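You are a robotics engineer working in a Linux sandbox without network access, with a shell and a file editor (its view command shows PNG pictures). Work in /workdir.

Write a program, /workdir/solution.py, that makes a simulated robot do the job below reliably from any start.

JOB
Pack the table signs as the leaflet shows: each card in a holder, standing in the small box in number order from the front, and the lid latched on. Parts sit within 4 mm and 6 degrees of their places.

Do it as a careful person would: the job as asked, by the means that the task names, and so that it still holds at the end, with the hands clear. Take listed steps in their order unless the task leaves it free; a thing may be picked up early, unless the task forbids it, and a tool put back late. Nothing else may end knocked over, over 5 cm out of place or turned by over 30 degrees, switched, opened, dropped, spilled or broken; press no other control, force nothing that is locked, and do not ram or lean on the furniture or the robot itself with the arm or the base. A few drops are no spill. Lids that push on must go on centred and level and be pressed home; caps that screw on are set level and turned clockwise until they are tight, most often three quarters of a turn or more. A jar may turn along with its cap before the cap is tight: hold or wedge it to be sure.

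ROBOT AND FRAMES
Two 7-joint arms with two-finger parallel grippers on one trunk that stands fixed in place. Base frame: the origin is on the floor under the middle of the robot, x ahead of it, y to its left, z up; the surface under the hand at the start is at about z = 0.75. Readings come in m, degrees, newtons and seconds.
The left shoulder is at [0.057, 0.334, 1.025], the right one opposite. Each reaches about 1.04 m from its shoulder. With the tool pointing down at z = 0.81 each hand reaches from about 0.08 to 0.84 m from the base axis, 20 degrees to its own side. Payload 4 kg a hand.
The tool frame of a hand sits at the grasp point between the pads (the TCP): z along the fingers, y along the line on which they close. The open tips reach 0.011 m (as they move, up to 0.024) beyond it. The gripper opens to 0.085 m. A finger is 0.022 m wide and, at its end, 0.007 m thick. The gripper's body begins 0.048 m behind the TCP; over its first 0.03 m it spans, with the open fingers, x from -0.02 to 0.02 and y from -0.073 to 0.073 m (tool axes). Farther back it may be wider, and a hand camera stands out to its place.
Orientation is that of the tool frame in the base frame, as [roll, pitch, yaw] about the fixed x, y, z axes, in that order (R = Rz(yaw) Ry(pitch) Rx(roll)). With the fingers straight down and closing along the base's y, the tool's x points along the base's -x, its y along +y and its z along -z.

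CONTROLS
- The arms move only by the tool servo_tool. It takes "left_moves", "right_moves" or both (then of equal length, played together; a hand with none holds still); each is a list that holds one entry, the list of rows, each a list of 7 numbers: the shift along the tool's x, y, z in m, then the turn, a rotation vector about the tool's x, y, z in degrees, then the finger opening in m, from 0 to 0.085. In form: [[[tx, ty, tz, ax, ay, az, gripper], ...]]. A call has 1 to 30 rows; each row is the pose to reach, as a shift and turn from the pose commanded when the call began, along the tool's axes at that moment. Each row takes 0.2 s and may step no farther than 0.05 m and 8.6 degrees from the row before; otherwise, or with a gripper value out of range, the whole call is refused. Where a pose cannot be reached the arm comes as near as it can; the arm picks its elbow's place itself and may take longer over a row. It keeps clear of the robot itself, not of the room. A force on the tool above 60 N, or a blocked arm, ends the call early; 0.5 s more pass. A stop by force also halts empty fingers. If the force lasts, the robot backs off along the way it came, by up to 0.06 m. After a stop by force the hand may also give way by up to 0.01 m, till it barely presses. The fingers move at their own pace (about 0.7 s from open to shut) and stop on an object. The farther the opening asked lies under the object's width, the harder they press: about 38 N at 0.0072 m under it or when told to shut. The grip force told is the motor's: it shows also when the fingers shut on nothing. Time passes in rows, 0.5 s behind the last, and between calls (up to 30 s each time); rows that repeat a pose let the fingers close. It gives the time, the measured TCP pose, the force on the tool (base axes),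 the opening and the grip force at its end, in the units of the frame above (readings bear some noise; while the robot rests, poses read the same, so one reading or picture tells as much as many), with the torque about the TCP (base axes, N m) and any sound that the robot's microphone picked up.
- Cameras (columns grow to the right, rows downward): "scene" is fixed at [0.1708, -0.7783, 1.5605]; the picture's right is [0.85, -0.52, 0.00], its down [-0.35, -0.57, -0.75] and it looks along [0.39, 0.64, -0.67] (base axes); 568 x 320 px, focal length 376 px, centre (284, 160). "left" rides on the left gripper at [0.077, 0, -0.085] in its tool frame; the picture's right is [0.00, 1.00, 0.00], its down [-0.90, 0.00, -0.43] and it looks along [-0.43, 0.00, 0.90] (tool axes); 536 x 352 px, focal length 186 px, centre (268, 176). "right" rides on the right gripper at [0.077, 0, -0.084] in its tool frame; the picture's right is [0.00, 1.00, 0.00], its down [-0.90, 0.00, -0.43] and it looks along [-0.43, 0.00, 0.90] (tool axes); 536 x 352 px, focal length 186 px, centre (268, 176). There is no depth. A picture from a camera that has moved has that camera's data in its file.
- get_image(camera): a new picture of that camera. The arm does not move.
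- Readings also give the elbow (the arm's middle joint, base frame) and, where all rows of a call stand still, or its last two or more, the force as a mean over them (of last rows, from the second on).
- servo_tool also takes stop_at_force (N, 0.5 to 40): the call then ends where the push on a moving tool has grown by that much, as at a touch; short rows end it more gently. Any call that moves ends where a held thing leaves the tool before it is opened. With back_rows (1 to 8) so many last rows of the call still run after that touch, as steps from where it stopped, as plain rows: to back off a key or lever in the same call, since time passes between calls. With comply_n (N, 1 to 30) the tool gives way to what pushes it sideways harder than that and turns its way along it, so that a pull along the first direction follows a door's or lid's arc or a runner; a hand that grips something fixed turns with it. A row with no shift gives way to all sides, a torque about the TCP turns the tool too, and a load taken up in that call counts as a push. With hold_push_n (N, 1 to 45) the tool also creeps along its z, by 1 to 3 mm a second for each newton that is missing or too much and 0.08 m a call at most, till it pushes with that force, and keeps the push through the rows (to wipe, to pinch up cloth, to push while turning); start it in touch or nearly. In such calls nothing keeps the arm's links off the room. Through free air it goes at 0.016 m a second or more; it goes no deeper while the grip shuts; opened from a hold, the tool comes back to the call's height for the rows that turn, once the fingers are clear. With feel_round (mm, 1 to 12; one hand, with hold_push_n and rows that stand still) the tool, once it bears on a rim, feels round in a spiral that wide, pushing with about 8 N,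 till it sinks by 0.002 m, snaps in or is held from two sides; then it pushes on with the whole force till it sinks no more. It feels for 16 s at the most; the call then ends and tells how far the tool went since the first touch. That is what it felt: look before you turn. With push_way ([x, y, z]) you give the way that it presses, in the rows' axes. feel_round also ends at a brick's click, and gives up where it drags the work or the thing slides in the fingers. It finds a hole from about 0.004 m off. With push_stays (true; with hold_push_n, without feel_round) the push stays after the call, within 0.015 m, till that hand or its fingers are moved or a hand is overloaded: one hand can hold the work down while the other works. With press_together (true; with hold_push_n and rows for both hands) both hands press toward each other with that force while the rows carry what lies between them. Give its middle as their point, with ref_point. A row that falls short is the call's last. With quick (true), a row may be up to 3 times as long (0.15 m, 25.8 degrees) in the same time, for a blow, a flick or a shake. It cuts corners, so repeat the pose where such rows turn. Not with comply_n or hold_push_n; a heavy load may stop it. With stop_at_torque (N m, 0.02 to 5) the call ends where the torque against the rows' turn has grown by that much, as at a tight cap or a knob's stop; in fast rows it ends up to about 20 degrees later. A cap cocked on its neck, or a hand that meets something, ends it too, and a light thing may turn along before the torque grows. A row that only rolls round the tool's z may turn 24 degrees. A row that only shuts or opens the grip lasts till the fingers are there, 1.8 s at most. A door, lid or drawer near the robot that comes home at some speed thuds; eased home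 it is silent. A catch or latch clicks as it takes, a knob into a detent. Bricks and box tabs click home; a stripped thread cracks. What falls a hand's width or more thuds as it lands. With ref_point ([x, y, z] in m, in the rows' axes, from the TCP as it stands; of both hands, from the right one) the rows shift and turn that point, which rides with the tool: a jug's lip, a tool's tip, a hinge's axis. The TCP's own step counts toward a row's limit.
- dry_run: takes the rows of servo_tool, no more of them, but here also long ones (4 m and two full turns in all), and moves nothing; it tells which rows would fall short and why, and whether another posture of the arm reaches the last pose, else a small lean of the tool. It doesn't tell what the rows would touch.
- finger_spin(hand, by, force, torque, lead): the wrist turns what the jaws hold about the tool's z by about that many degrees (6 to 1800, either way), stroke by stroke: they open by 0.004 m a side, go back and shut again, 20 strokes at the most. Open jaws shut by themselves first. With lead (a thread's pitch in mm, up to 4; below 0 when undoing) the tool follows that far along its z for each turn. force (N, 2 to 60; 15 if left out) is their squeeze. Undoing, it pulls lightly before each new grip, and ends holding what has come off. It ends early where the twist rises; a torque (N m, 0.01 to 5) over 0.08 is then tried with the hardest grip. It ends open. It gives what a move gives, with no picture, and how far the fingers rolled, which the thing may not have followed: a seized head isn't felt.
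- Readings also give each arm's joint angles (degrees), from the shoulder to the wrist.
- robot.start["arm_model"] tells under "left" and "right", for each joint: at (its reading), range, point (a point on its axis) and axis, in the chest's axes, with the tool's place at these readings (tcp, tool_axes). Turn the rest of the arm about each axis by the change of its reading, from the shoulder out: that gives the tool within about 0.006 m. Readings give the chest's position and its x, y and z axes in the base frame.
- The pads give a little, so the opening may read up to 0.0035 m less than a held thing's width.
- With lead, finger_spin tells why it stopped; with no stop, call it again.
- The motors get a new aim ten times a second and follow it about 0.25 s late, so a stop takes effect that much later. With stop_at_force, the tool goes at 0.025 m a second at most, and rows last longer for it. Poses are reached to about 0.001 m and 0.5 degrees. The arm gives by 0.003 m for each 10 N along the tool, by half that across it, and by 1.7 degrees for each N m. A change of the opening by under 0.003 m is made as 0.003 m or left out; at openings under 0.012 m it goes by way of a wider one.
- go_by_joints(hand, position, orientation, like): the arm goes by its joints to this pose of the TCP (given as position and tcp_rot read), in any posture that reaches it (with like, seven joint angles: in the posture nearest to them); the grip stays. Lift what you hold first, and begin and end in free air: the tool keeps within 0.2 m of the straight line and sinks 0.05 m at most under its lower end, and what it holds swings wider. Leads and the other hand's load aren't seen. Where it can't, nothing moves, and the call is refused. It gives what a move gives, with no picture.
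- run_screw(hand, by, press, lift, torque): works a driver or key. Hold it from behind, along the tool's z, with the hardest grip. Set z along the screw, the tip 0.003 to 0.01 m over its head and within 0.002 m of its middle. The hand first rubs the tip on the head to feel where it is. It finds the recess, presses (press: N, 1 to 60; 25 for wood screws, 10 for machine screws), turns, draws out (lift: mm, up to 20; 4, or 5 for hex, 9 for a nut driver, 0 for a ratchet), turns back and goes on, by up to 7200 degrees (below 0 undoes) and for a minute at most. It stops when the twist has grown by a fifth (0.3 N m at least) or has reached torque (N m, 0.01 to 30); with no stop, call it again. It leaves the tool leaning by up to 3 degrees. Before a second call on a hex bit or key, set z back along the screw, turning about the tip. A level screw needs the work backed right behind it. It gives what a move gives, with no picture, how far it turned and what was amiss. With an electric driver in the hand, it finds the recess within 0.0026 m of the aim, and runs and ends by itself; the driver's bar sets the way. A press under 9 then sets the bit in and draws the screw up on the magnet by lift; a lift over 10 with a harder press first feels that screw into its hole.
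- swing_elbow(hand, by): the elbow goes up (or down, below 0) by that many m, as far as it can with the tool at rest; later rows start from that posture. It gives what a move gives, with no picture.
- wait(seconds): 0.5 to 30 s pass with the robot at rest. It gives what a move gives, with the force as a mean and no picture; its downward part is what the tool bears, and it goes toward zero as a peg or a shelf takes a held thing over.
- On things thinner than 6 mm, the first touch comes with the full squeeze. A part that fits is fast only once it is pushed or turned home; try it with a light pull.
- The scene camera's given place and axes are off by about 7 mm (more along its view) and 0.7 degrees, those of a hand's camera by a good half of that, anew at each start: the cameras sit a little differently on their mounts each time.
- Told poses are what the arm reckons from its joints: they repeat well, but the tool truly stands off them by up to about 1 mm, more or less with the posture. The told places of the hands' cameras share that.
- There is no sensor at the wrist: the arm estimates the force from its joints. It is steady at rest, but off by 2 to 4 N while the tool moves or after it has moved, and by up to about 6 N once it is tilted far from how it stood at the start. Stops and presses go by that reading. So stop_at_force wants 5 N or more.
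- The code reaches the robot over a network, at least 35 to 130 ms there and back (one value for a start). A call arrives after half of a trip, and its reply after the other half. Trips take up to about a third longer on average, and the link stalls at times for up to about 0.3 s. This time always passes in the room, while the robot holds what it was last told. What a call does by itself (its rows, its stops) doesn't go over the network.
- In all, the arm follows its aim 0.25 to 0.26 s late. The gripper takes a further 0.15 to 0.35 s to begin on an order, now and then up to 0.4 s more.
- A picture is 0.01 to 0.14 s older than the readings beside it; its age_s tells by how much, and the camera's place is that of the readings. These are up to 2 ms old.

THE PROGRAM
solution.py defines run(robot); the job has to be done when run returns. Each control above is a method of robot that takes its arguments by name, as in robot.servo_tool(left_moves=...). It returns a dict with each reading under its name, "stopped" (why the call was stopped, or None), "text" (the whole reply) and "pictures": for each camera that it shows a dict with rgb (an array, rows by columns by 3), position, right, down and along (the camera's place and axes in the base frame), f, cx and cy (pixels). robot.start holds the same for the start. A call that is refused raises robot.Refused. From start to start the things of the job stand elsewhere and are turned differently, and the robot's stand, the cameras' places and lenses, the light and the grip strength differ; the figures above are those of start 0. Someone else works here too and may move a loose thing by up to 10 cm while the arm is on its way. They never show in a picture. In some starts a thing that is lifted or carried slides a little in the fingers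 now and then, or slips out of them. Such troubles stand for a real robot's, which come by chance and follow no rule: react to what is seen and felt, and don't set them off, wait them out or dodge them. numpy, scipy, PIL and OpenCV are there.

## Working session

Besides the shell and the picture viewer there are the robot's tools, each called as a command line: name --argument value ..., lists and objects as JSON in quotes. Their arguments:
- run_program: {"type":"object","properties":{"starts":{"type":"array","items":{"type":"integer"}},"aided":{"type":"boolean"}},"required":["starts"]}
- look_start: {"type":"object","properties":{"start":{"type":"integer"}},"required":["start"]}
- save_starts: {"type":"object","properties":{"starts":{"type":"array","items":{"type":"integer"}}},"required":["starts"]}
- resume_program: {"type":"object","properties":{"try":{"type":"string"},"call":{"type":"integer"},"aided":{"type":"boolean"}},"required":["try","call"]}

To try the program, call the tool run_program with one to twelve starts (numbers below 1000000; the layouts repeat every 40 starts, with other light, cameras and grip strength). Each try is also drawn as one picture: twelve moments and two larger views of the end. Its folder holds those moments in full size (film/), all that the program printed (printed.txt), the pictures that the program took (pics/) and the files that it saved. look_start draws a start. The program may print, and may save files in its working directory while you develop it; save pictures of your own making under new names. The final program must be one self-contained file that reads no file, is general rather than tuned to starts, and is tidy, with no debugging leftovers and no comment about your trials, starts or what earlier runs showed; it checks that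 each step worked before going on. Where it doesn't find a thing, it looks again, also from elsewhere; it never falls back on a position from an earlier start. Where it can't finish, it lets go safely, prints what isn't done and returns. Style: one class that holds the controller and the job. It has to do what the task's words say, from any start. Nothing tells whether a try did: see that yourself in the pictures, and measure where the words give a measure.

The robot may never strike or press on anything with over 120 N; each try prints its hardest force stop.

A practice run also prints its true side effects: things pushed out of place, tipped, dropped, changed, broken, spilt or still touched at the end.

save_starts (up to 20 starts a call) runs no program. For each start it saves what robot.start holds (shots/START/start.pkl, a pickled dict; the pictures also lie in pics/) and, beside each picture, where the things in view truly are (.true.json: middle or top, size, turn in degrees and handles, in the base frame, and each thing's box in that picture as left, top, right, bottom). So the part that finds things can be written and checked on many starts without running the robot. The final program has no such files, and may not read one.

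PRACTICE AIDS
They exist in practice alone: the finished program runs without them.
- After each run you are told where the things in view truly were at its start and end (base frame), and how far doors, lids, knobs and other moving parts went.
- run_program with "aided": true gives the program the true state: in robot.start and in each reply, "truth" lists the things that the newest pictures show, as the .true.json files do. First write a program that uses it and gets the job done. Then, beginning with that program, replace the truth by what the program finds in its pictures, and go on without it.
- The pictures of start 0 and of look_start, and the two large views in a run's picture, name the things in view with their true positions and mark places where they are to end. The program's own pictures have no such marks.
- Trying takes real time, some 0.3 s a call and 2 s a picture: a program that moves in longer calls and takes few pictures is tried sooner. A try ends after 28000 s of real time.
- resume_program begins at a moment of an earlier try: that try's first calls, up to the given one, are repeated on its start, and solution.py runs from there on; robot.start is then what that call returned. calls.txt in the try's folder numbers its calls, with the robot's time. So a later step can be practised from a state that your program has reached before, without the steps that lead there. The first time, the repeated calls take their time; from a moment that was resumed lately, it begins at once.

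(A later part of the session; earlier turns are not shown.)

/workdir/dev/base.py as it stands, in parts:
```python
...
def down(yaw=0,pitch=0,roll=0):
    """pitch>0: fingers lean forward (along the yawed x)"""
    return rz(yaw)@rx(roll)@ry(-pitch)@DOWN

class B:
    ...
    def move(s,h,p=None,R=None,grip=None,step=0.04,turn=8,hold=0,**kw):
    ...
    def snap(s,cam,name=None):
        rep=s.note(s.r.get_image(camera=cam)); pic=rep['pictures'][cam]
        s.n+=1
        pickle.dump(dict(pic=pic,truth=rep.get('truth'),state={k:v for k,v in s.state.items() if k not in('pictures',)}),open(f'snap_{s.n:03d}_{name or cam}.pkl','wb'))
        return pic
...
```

View /workdir/v/m.png

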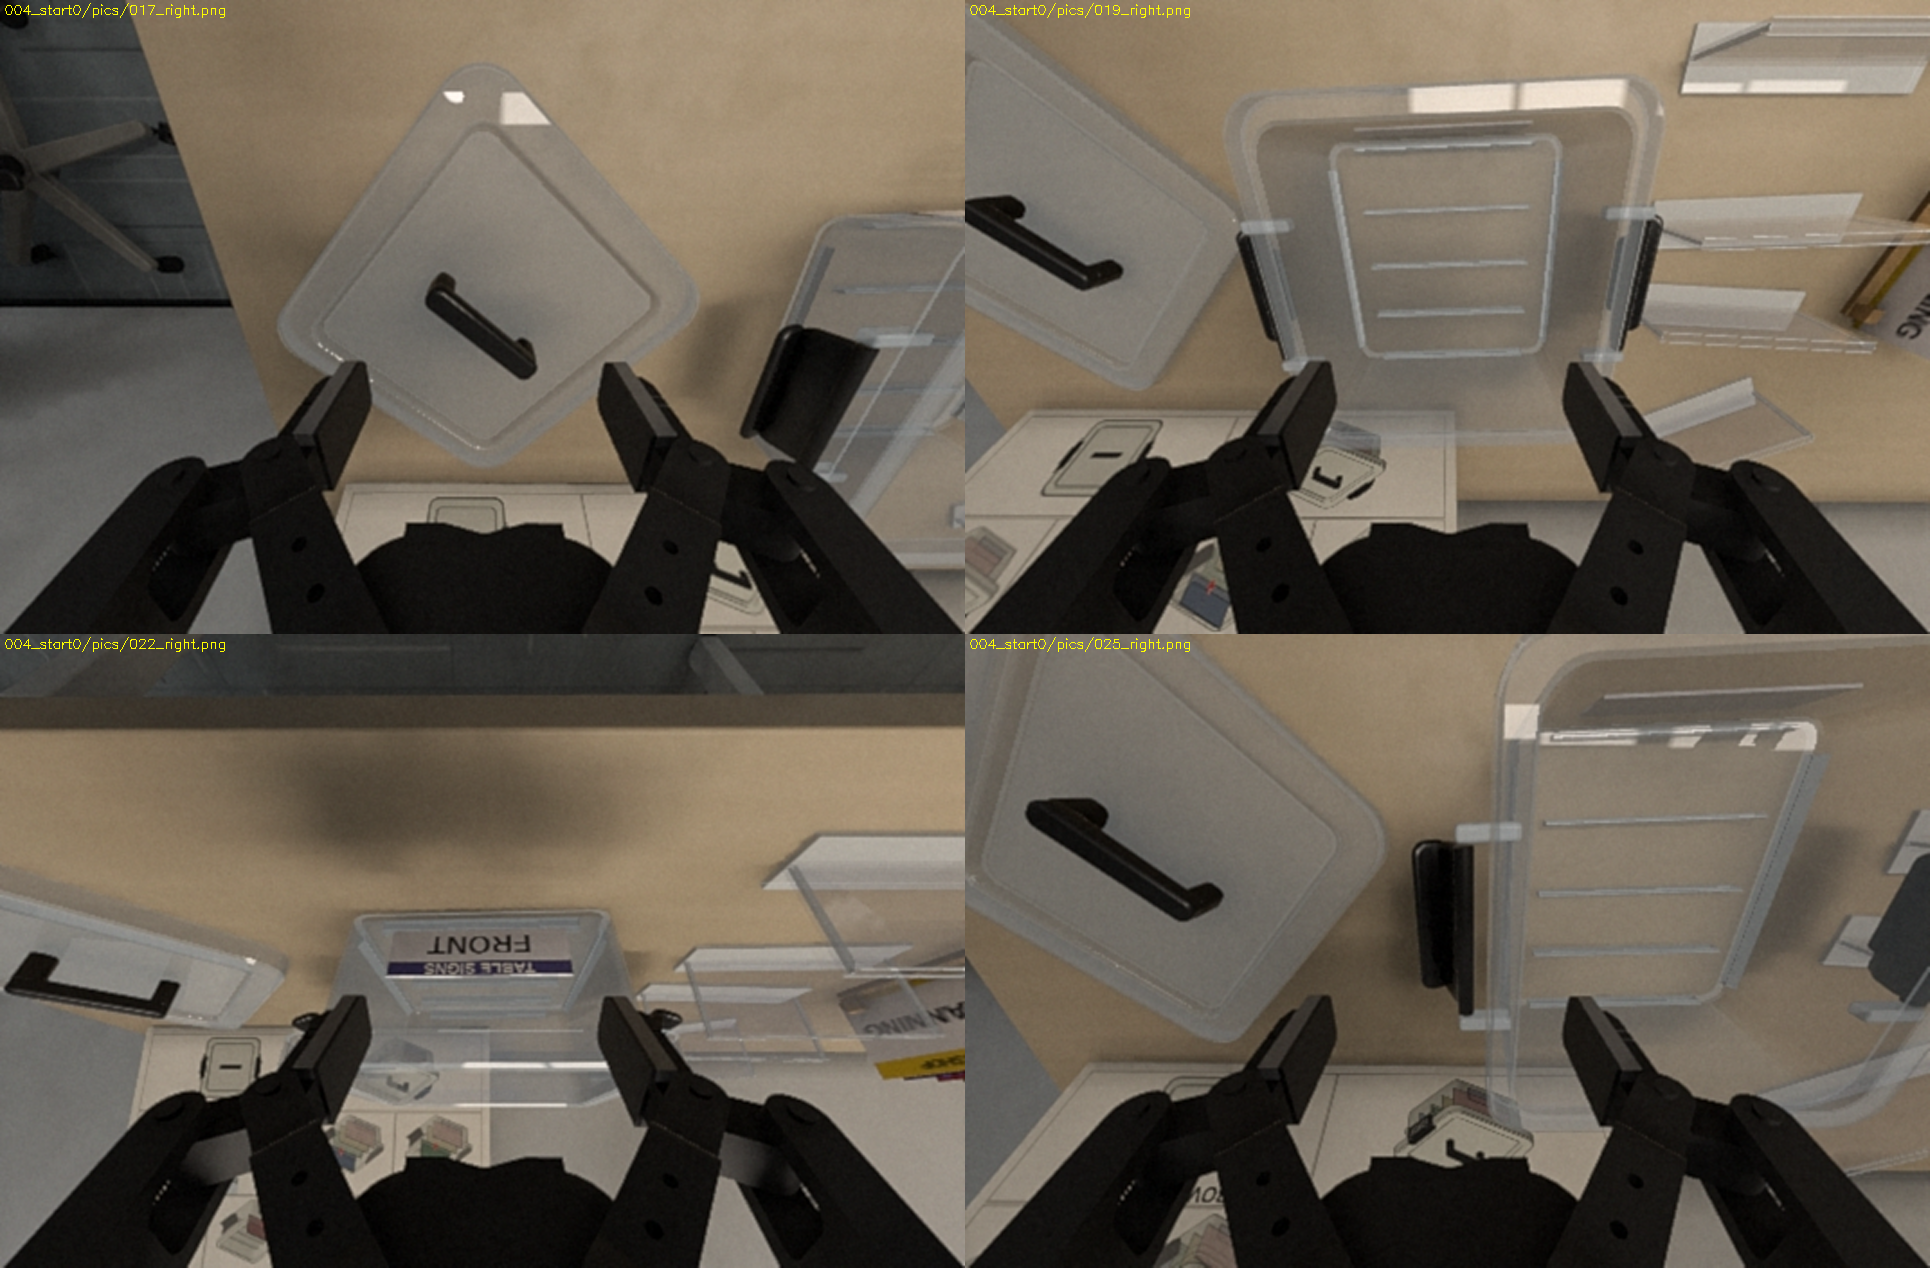

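View /workdir/v/m2.png

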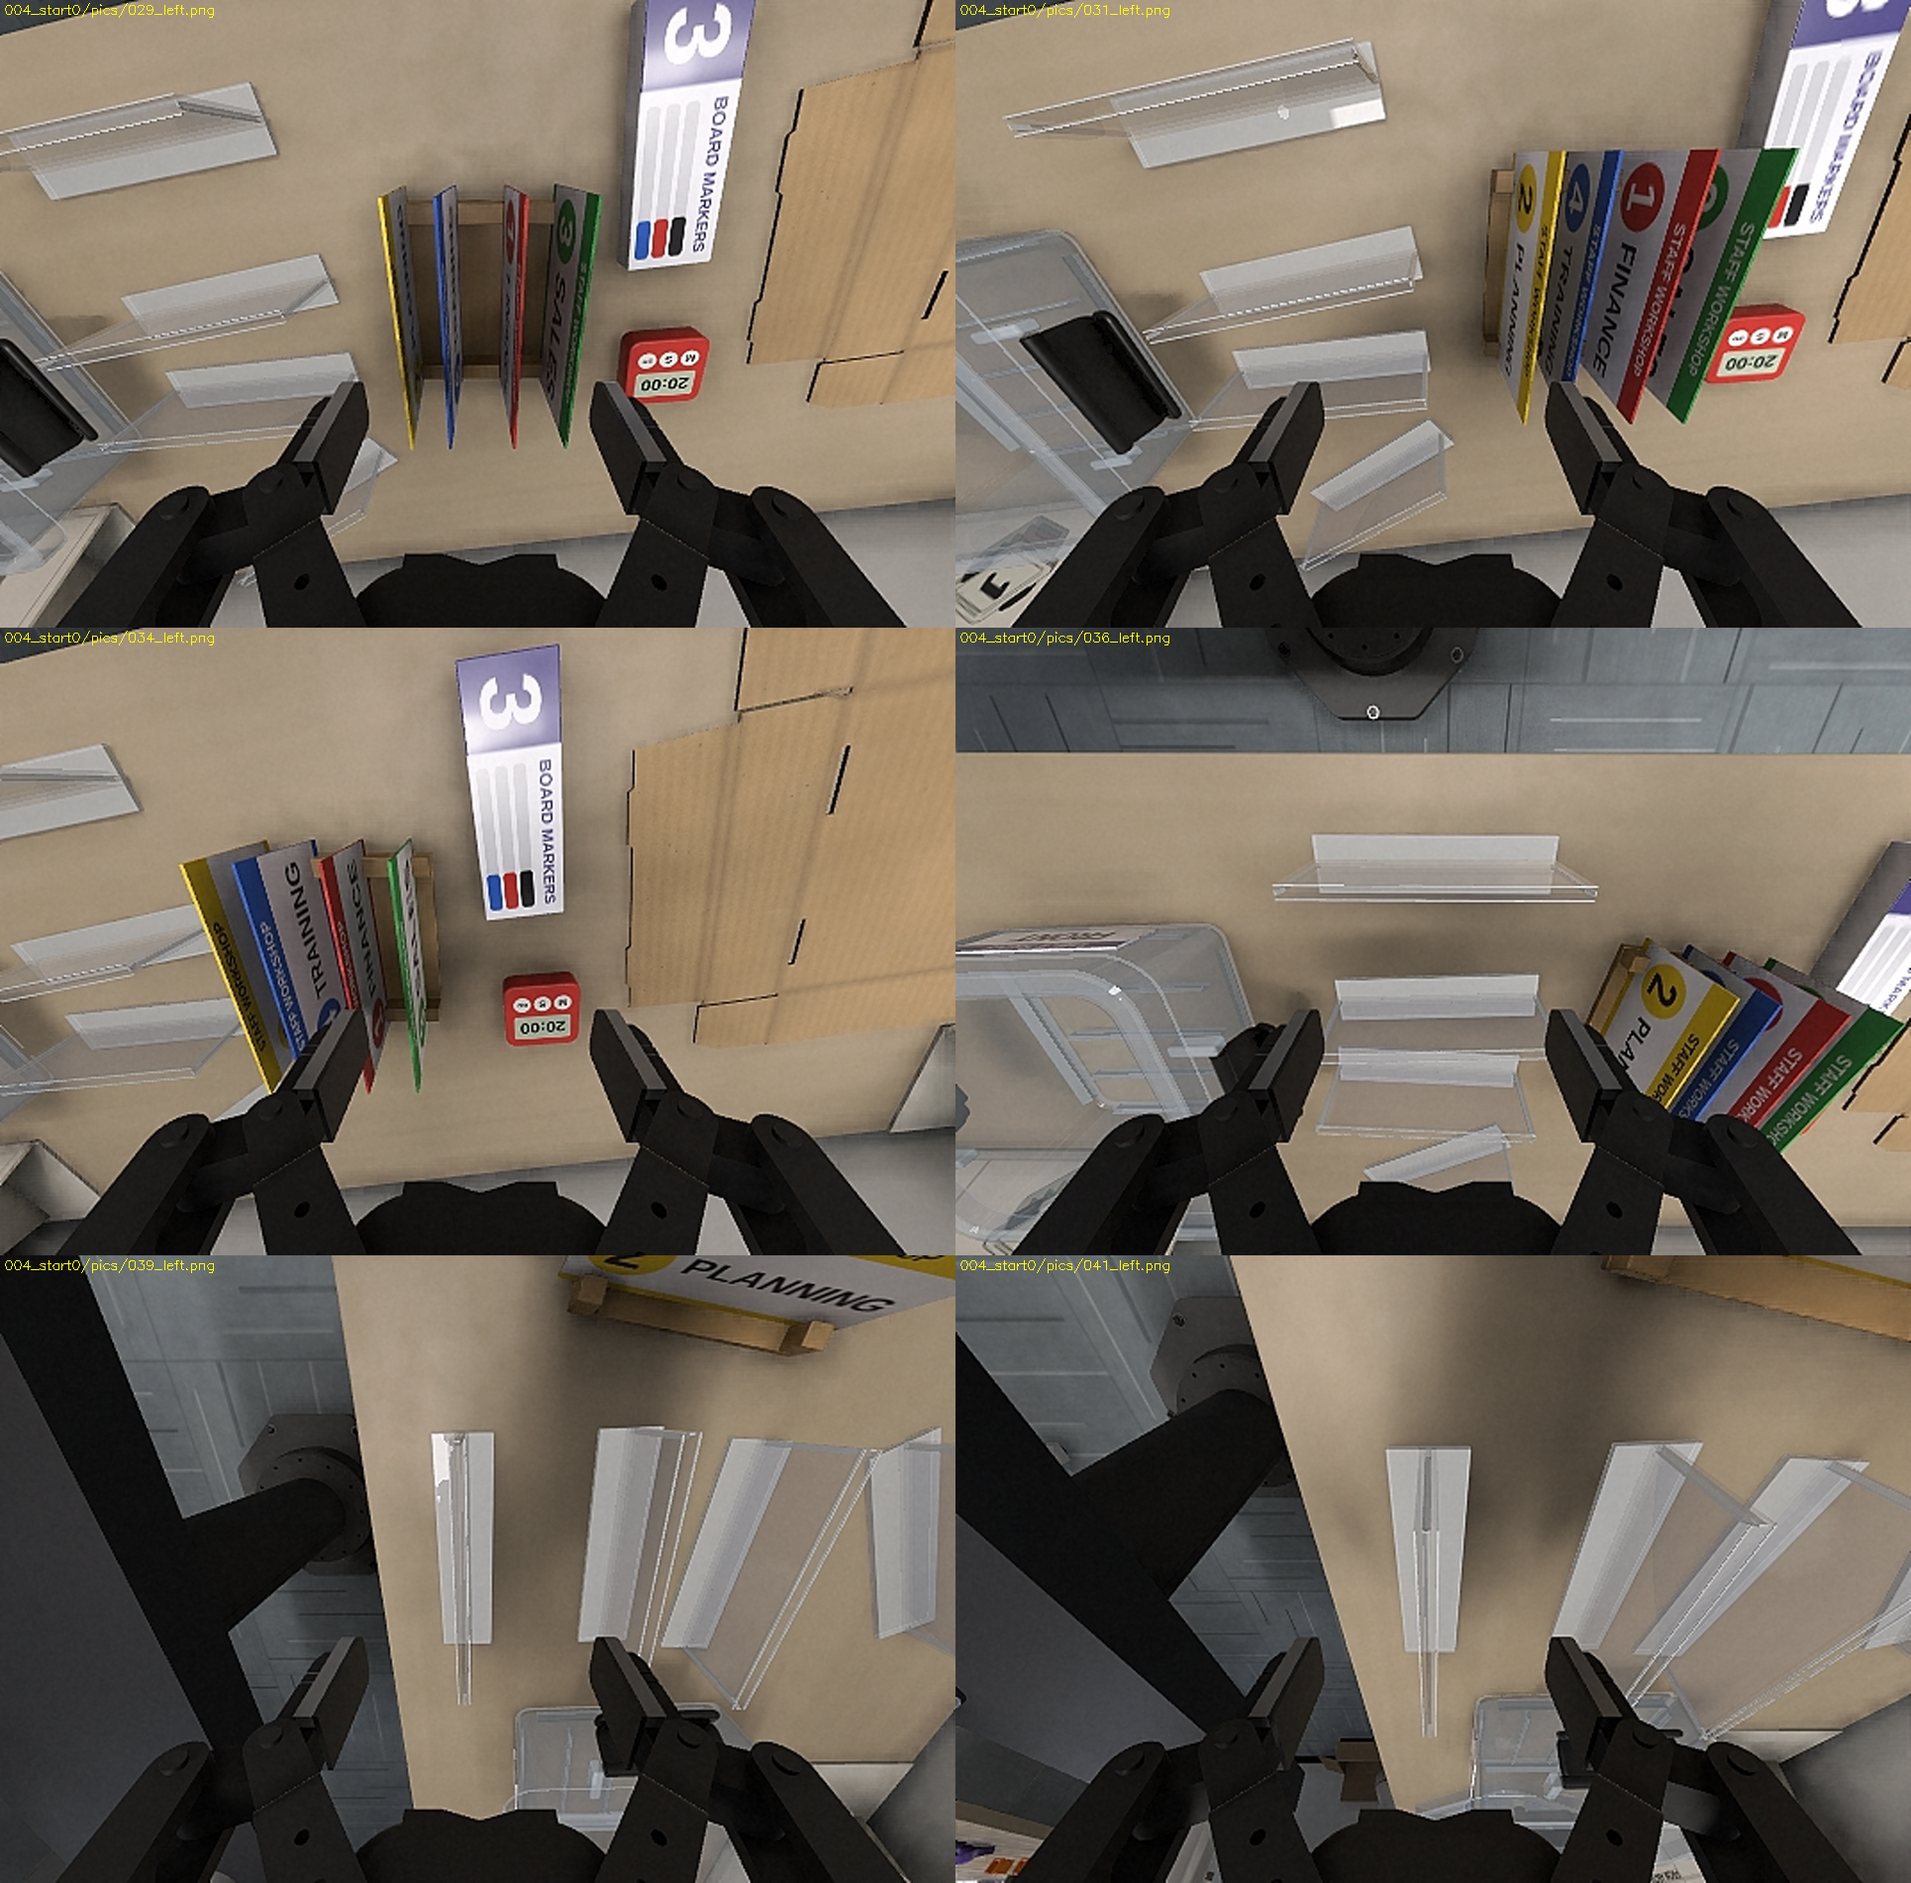

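View /workdir/runs/004_start0/film.png

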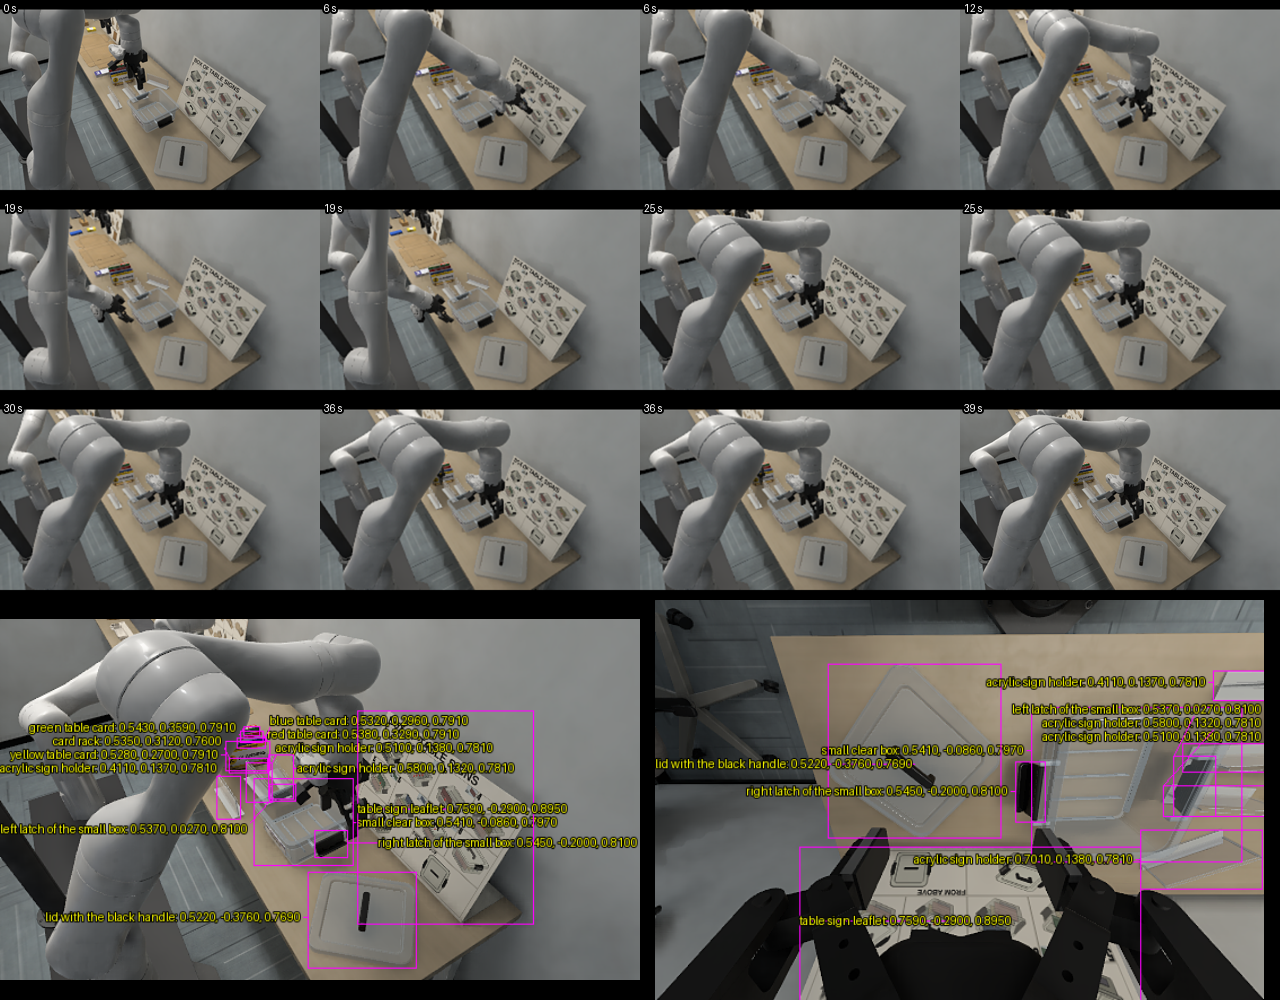

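```bash
cd /workdir; cat > dev/e2.py <<'E'
def campose(c,R):
    return np.array(c)-R@np.array([0.077,0,-0.085])
def run(robot):
    b=B(robot)
    b.move('right',(0.70,-0.19,1.04),down(0,40),hold=1); b.snap('right','leaf')
    b.move('right',(0.70,-0.33,1.04),down(0,40),hold=1); b.snap('right','leaf')
    b.move('right',(0.45,-0.35,1.0),down(0,0))
    # calibration series, left
    for yaw in (0,45,90,135,180,225,270):
        b.move('left',(0.52,0.42,0.90),down(yaw,0),hold=2); b.snap('left','cal')
    b.move('left',(0.52,0.42,0.90),down(180,0))
    for p,R in [((0.58,0.45,0.87),down(180,-25)),((0.50,0.50,0.87),down(90,-25)),((0.55,0.45,0.87),down(90,20)),((0.55,0.45,0.87),down(0,25)),((0.50,0.55,0.84),down(0,0,15)),((0.50,0.48,0.84),down(0,0,-15))]:
        b.move('left',p,R,hold=2); b.snap('left','cal')
    b.move('left',(0.44,0.50,0.84),down(0,0),hold=1)
    b.move('left',(0.43,0.0,0.95),down(0,0),hold=1)
    b.move('left',(0.40,0.30,0.80+0.06),down(0,0),hold=1)
    for g in (0.085,0.06,0.04,0.025,0.012,0.0):
        b.move('left',grip=g,hold=5); b.snap('left','fing')
    # look at the left hand with the right camera
    b.move('left',(0.55,0.10,0.95),down(0,0),hold=1)
    R=down(90,64.5)
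    b.move('right',campose((0.55,-0.20,1.02),R),R,hold=2); b.snap('right','hand')
    b.move('left',R=down(90,0),hold=1); b.snap('right','hand')
    b.move('left',grip=0.025,hold=4); b.snap('right','hand')
    b.move('left',grip=0.085,hold=4); b.snap('right','hand')
    b.move('right',(0.45,-0.35,1.0),down(0,0))
    # holder
    b.move('left',(0.411,0.137,0.86),down(90,-25),grip=0.03,hold=1); b.snap('left','hold')
    b.move('left',(0.411,0.137,0.835),down(90,-25),hold=1); b.snap('left','hold')
    b.move('left',(0.411,0.137,0.86),down(90,0),hold=1)
    b.move('left',(0.411,0.137,0.815),down(90,0),hold=1); b.snap('left','hold')
    b.move('left',grip=0.0,hold=5); b.snap('left','hold')
    b.move('left',(0.411,0.137,0.95),hold=1); b.snap('left','hold')
    R=down(90,64.5)
    b.move('right',campose((0.411,-0.10,0.93),R),R,hold=2); b.snap('right','hold')
    b.move('right',campose((0.411,0.0,0.93),R),R,hold=2); b.snap('right','hold')
    b.move('right',campose((0.411,-0.10,0.93),R),R,hold=2)
    b.move('left',(0.411,0.06,0.95),down(180,0),hold=1); b.snap('right','hold')
E
cat dev/base.py dev/e2.py > solution.py
```

```text
(no output)
```

run_program --starts '[0]' --aided true

```text
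start 0: the program ran to its end; ended at 95 s after 75 calls; force stops 0; side effects: sign holder is still touched; picture: runs/005_start0/film.png
truly, at the start (base frame, m): small clear box middle [0.541, -0.086, 0.797], turned -88.0 degrees; lid with the black handle middle [0.522, -0.376, 0.769], turned 48.0 degrees; acrylic sign holder middle [0.411, 0.137, 0.781], turned -90.0 degrees; red table card middle [0.538, 0.329, 0.791], turned -10.0 degrees; acrylic sign holder middle [0.51, 0.138, 0.781], turned -88.0 degrees; yellow table card middle [0.528, 0.27, 0.791], turned -10.0 degrees; acrylic sign holder middle [0.58, 0.132, 0.781], turned -93.0 degrees; green table card middle [0.543, 0.359, 0.791], turned -10.0 degrees; acrylic sign holder middle [0.701, 0.138, 0.781], turned -62.0 degrees; blue table card middle [0.532, 0.296, 0.791], turned -10.0 degrees; right latch of the small box middle [0.545, -0.2, 0.81], turned to 158.0 degrees (shut 0.0, open 158.0); left latch of the small box middle [0.537, 0.027, 0.81], turned to 158.0 degrees (shut 0.0, open 158.0); card rack middle [0.535, 0.312, 0.76], turned -10.0 degrees; marker pack middle [0.465, 0.435, 0.759], turned -3.0 degrees; red timer middle [0.615, 0.435, 0.759], turned -95.0 degrees; table sign leaflet middle [0.759, -0.29, 0.895], turned -90.0 degrees
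truly, at the end (base frame, m): small clear box middle [0.541, -0.086, 0.797], turned -88.0 degrees; lid with the black handle middle [0.522, -0.376, 0.769], turned 48.0 degrees; acrylic sign holder middle [0.411, 0.06, 0.917], turned 0.0 degrees; red table card middle [0.538, 0.329, 0.791], turned -10.0 degrees; acrylic sign holder middle [0.51, 0.138, 0.781], turned -88.0 degrees; yellow table card middle [0.528, 0.27, 0.791], turned -10.0 degrees; acrylic sign holder middle [0.58, 0.132, 0.781], turned -93.0 degrees; green table card middle [0.543, 0.359, 0.791], turned -10.0 degrees; acrylic sign holder middle [0.701, 0.138, 0.781], turned -62.0 degrees; blue table card middle [0.532, 0.296, 0.791], turned -10.0 degrees; left latch of the small box middle [0.537, 0.027, 0.81], turned to 158.0 degrees (shut 0.0, open 158.0); right latch of the small box middle [0.545, -0.2, 0.81], turned to 158.0 degrees (shut 0.0, open 158.0); card rack middle [0.535, 0.312, 0.76], turned -10.0 degrees; marker pack middle [0.465, 0.435, 0.759], turned -3.0 degrees
truly, parts that move: right latch of the small box turns from 0 (shut) to 158 (open) degrees: 158 at the start, 158 to 158 on the way, 158 at the end; left latch of the small box turns from 0 (shut) to 158 (open) degrees: 158 at the start, 158 to 158 on the way, 158 at the end; brown kit box inner wall turns from 90 (shut) to 0 (open) degrees: -0 at the start, -0 to -0 on the way, -0 at the end; brown kit box wall top turns from 90 (shut) to 0 (open) degrees: -0 at the start, -0 to -0 on the way, -0 at the end; brown kit box front wall turns from 90 (shut) to 0 (open) degrees: -0 at the start, -0 to -0 on the way, -0 at the end; brown kit box left front ear turns from 90 (shut) to 0 (open) degrees: -0 at the start, -0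 to -0 on the way, -0 at the end
 -0.1] 0.3 F [2.5, -2.6, -2.0] gap 0.0 gf 28.1 j [-41.3, 40.3, -69.1, 120.2, 48.2, 54.3, 124.8] t 58.4
mv left to [0.55 0.1  0.95] err [-0.3 -0.2 -0.4] 0.2 F [2.6, -3.7, -3.7] gap 0.0 gf 27.7 j [-3.4, 49.5, -61.8, 72.8, 42.8, 81.4, 124.8] t 60.6
mv right to [ 0.55   -0.0901  1.0529] err [-18.4 -50.2 -10.9] 20.5 F [-1.3, 0.0, 1.1] gap 0.0853 gf 0.0 j [-19.2, 103.8, -159.2, 100.7, 88.1, 105.9, 175.5] t 64.1
mv left to [0.5499 0.1005 0.9498] err [ 0.4 -0.2  0.5] 0.4 F [1.0, -1.1, -2.7] gap 0.0 gf 27.9 j [3.2, 42.7, -42.9, 72.7, 28.3, 75.4, 44.9] t 67.3
mv left to [0.5503 0.1003 0.9503] err [0. 0. 0.] 0.0 F [0.9, -1.2, -2.8] gap 0.0248 gf 0.0 j [3.1, 42.7, -42.9, 72.7, 28.3, 75.4, 44.9] t 69.5
mv left to [0.5503 0.1003 0.9503] err [0.  0.  0.1] 0.0 F [0.9, -1.2, -2.8] gap 0.0853 gf 0.0 j [3.1, 42.7, -42.9, 72.7, 28.3, 75.4, 44.9] t 72.3
mv right to [ 0.45 -0.35  1.  ] err [-0.6 -0.5  0.6] 0.3 F [-0.5, 0.3, -0.3] gap 0.0853 gf 0.0 j [-49.7, 58.1, -106.4, 97.7, 55.6, 99.6, 123.9] t 75.1
mv left to [0.411 0.137 0.86 ] err [ 0.1  0.1 -1. ] 0.3 F [2.2, -3.5, -0.7] gap 0.0303 gf 0.1 j [-29.2, 39.9, -57.0, 119.8, 19.0, 28.1, 55.8] t 76.8
mv left to [0.411 0.137 0.835] err [ 0.2 -0.3  0.3] 0.2 F [3.5, -3.6, -2.7] gap 0.0303 gf 0.1 j [-26.3, 42.2, -53.2, 120.6, 21.0, 24.8, 55.1] t 77.8
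mv left to [0.411 0.137 0.86 ] err [ 0.  -0.4  0.3] 0.3 F [1.1, -1.8, -2.5] gap 0.0303 gf 0.1 j [2.0, 32.1, -37.9, 110.1, 26.6, 46.5, 35.9] t 79.4
mv left to [0.411 0.137 0.815] err [-1.3  0.8 -0.4] 0.3 F [2.7, -2.8, -1.9] gap 0.0303 gf 0.0 j [5.7, 36.7, -33.3, 112.8, 31.3, 39.7, 31.6] t 80.5
mv left to [0.4097 0.1378 0.8146] err [ 0.9 -0.7 -0.1] 0.0 F [1.9, -2.9, 0.1] gap 0.0071 gf 38.1 j [5.7, 36.7, -33.3, 112.6, 31.3, 39.8, 31.6] t 83.1
mv left to [0.411 0.137 0.95 ] err [0.2 0.8 0.3] 0.0 F [2.0, -3.7, -4.5] gap 0.0071 gf 37.4 j [-3.1, 24.6, -44.3, 102.0, 19.7, 61.4, 41.9] t 84.7
mv right to [0.411  0.0099 0.9629] err [ 0.4 -7.5  1.5] 2.2 F [-0.7, 0.6, 0.6] gap 0.0853 gf 0.0 j [-20.4, 112.9, -133.2, 122.7, 93.3, 74.3, 175.5] t 88.5
mv right to [0.411  0.1099 0.9629] err [ 0.8 -4.   2.6] 1.4 F [-2.0, -9.2, 0.0] gap 0.0853 gf 0.0 j [-12.6, 106.0, -119.6, 116.7, 102.3, 57.9, 170.9] t 90.1
mv right to [0.411  0.0099 0.9629] err [-1.6 20.8  1. ] 0.9 F [-1.6, 0.4, -0.9] gap 0.0853 gf 0.1 j [-22.2, 106.1, -122.2, 121.1, 93.3, 62.2, 175.3] t 91.3
mv left to [0.411 0.06  0.95 ] err [ 0.4  0.1 -0.1] 0.3 F [1.7, -2.0, -3.4] gap 0.0071 gf 37.9 j [22.9, 25.0, -20.5, 94.9, 9.4, 61.6, -46.1] t 94.5
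```

```bash
cd /workdir; cat > sn.py <<'E'
import cv2,numpy as np,sys,pickle,glob
# sn.py out cols scale dir n1 n2 ... [crop=x0,y0,x1,y1] [rot] [gain=]
out,cols,s,d=sys.argv[1],int(sys.argv[2]),float(sys.argv[3]),sys.argv[4]
crop=None;rot=False;gain=1;ims=[]
for a in sys.argv[5:]:
    if a.startswith('crop='): crop=list(map(int,a[5:].split(','))) if a[5:] else None; continue
    if a=='rot': rot=not rot; continue
    if a.startswith('gain='): gain=float(a[5:]); continue
    f=glob.glob(f'{d}/snap_{int(a):03d}_*.pkl')[0]
    im=pickle.load(open(f,'rb'))['pic']['rgb'][...,::-1]
    if crop: im=im[crop[1]:crop[3],crop[0]:crop[2]]
    if rot: im=im[::-1,::-1]
    im=cv2.resize(np.ascontiguousarray(im),None,fx=s,fy=s,interpolation=cv2.INTER_CUBIC)
    im=np.clip(im*float(gain),0,255).astype(np.uint8)
    cv2.putText(im,f.split('/')[-1],(4,14),0,0.45,(0,255,255),1); ims.append(im)
h=max(i.shape[0] for i in ims); w=max(i.shape[1] for i in ims)
R=-(-len(ims)//cols)
M=np.zeros((R*h,cols*w,3),np.uint8)
for k,i in enumerate(ims): M[k//cols*h:k//cols*h+i.shape[0],k%cols*w:k%cols*w+i.shape[1]]=i
cv2.imwrite(out,M)
E
D=runs/005_start0; ls $D | tr '\n' ' '; python3 sn.py v/m.png 1 3 $D rot gain=1.4 crop=60,80,480,240 1 2;  python3 sn.py v/m2.png 3 1.2 $D rot gain=1.5 22 23 24 25 31 32 33
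```

```text
calls.txt film film.png pics printed.txt snap_001_leaf.pkl snap_002_leaf.pkl snap_003_cal.pkl snap_004_cal.pkl snap_005_cal.pkl snap_006_cal.pkl snap_007_cal.pkl snap_008_cal.pkl snap_009_cal.pkl snap_010_cal.pkl snap_011_cal.pkl snap_012_cal.pkl snap_013_cal.pkl snap_014_cal.pkl snap_015_cal.pkl snap_016_fing.pkl snap_017_fing.pkl snap_018_fing.pkl snap_019_fing.pkl snap_020_fing.pkl snap_021_fing.pkl snap_022_hand.pkl snap_023_hand.pkl snap_024_hand.pkl snap_025_hand.pkl snap_026_hold.pkl snap_027_hold.pkl snap_028_hold.pkl snap_029_hold.pkl snap_030_hold.pkl snap_031_hold.pkl snap_032_hold.pkl snap_033_hold.pkl solution.py 
```

View /workdir/v/m.png

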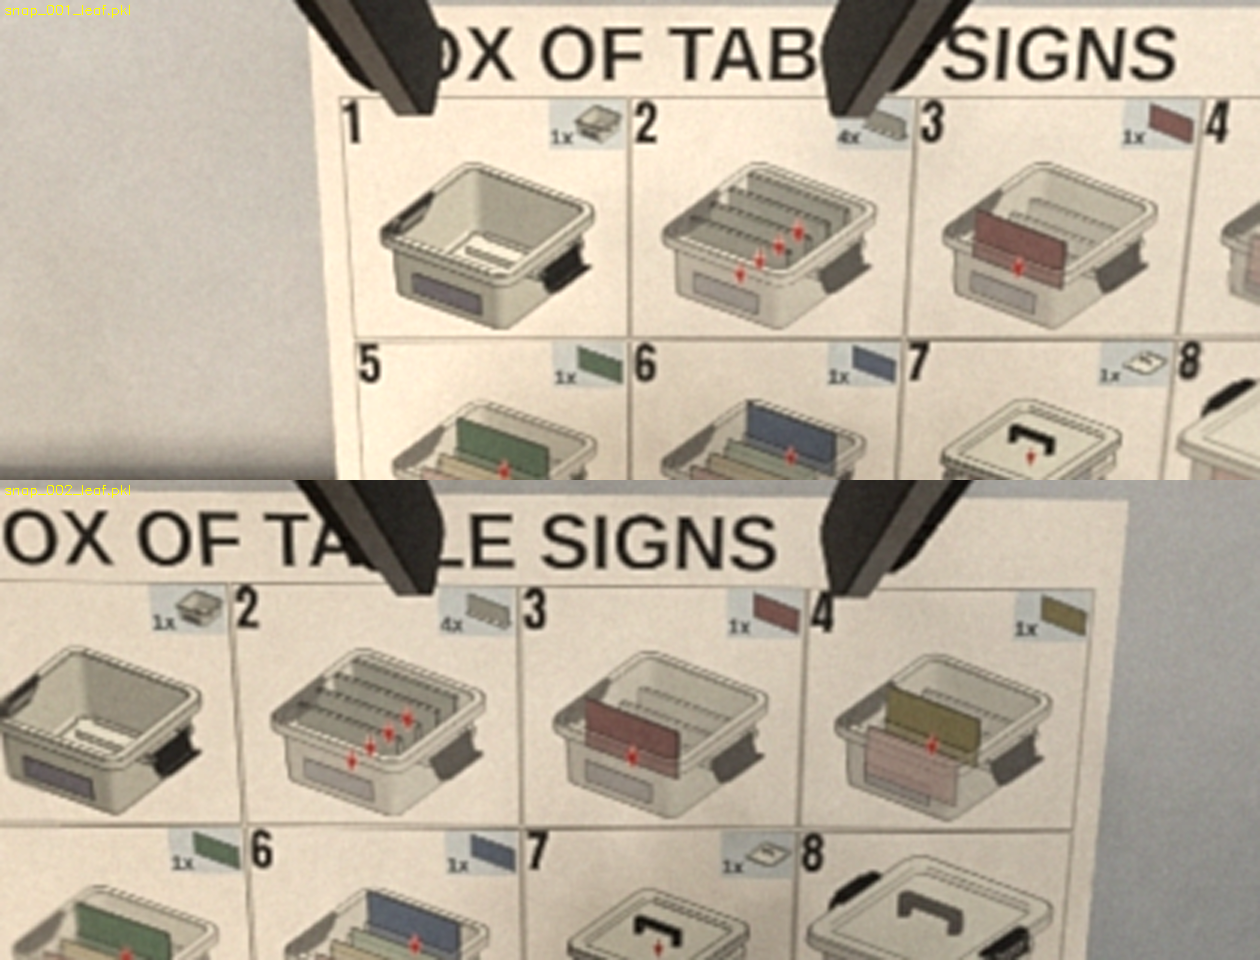

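View /workdir/v/m2.png

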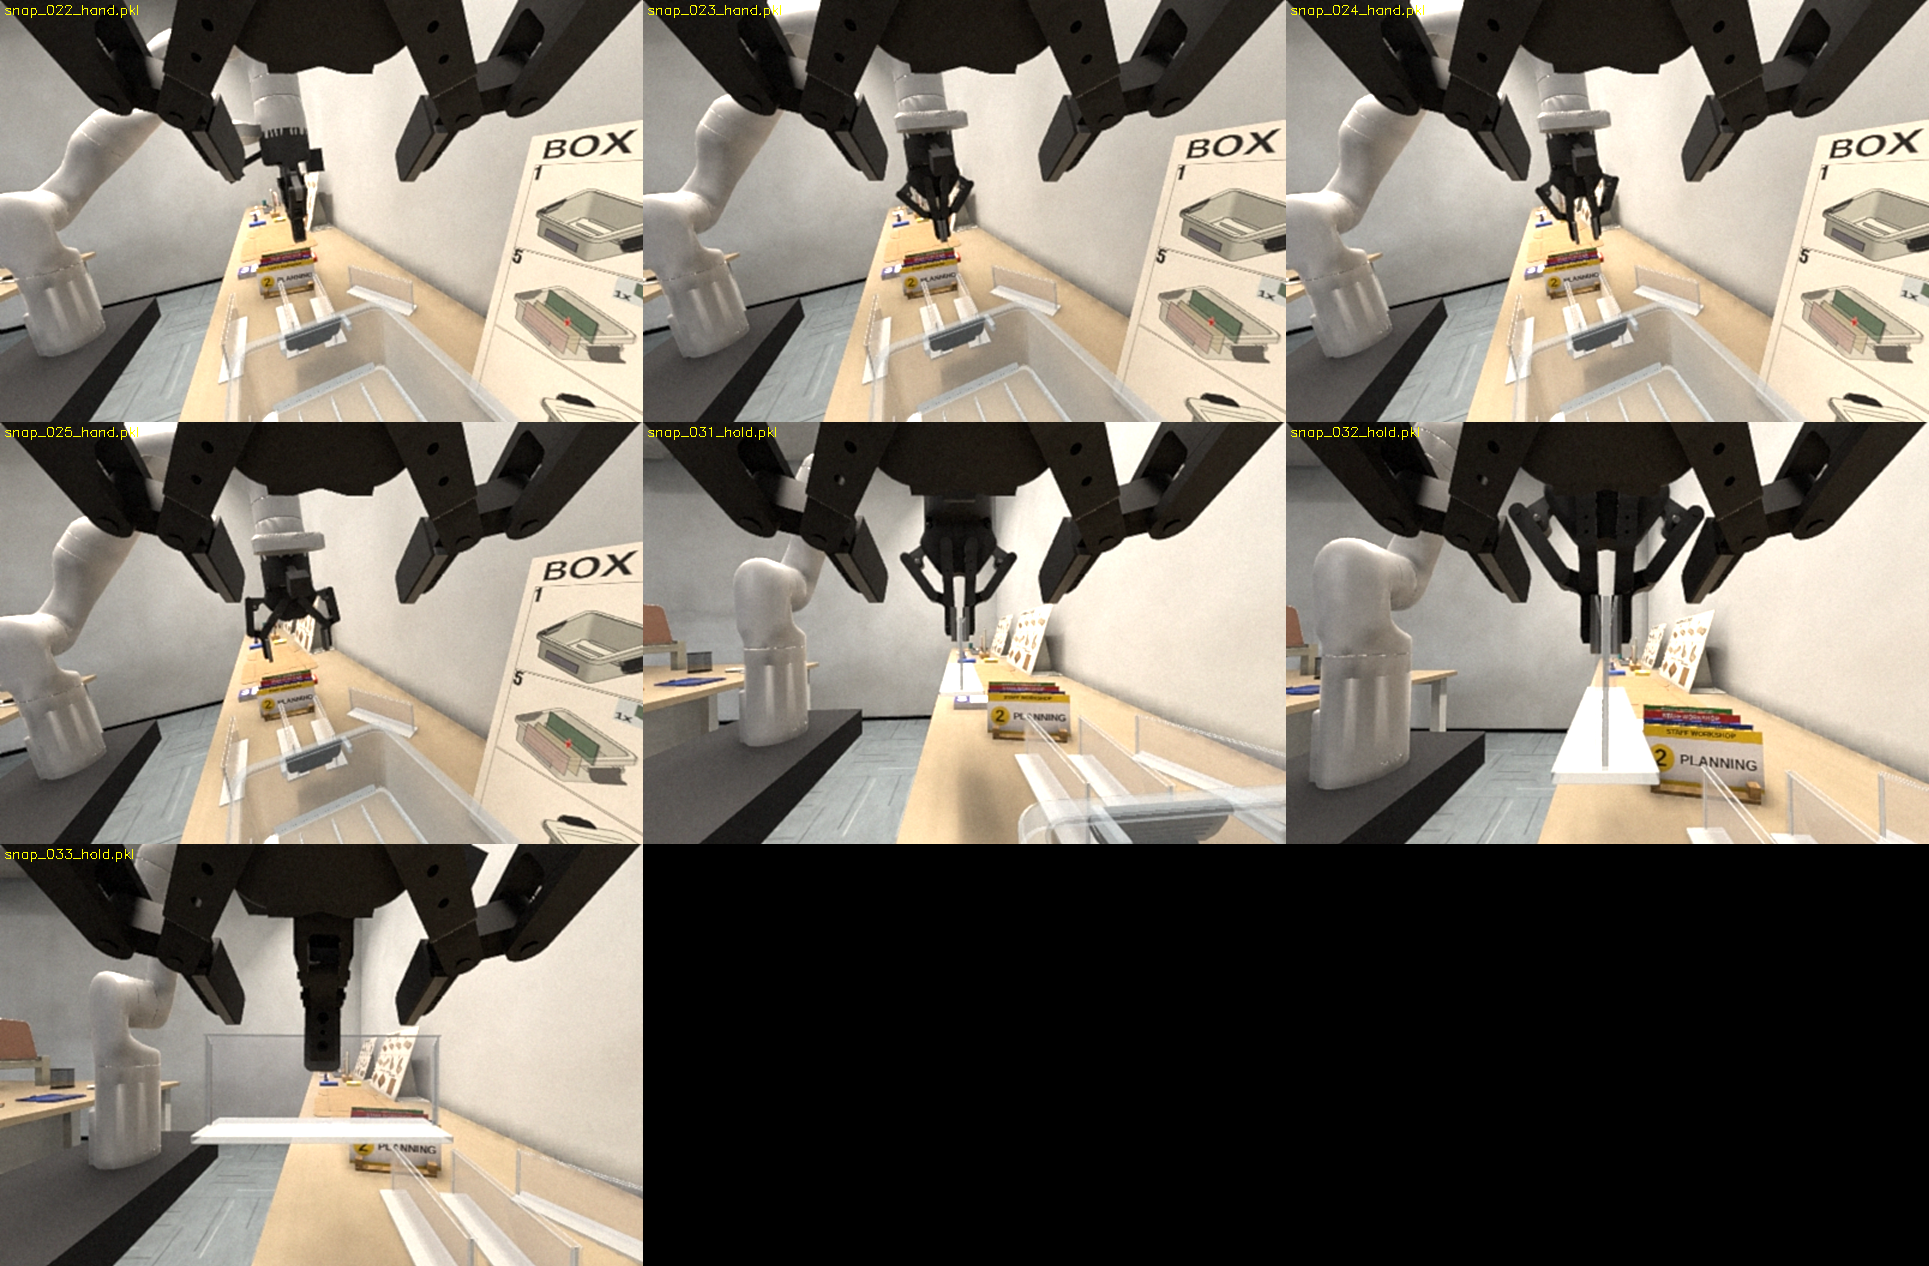

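```bash
cd /workdir; D=runs/005_start0; python3 sn.py v/m.png 5 3.5 $D crop=215,0,320,352 26 27 28 29 30;  python3 sn.py v/m2.png 2 7 $D rot gain=1.2 crop=210,40,330,230 32 crop=280,90,400,230 33
```

```text
(no output)
```

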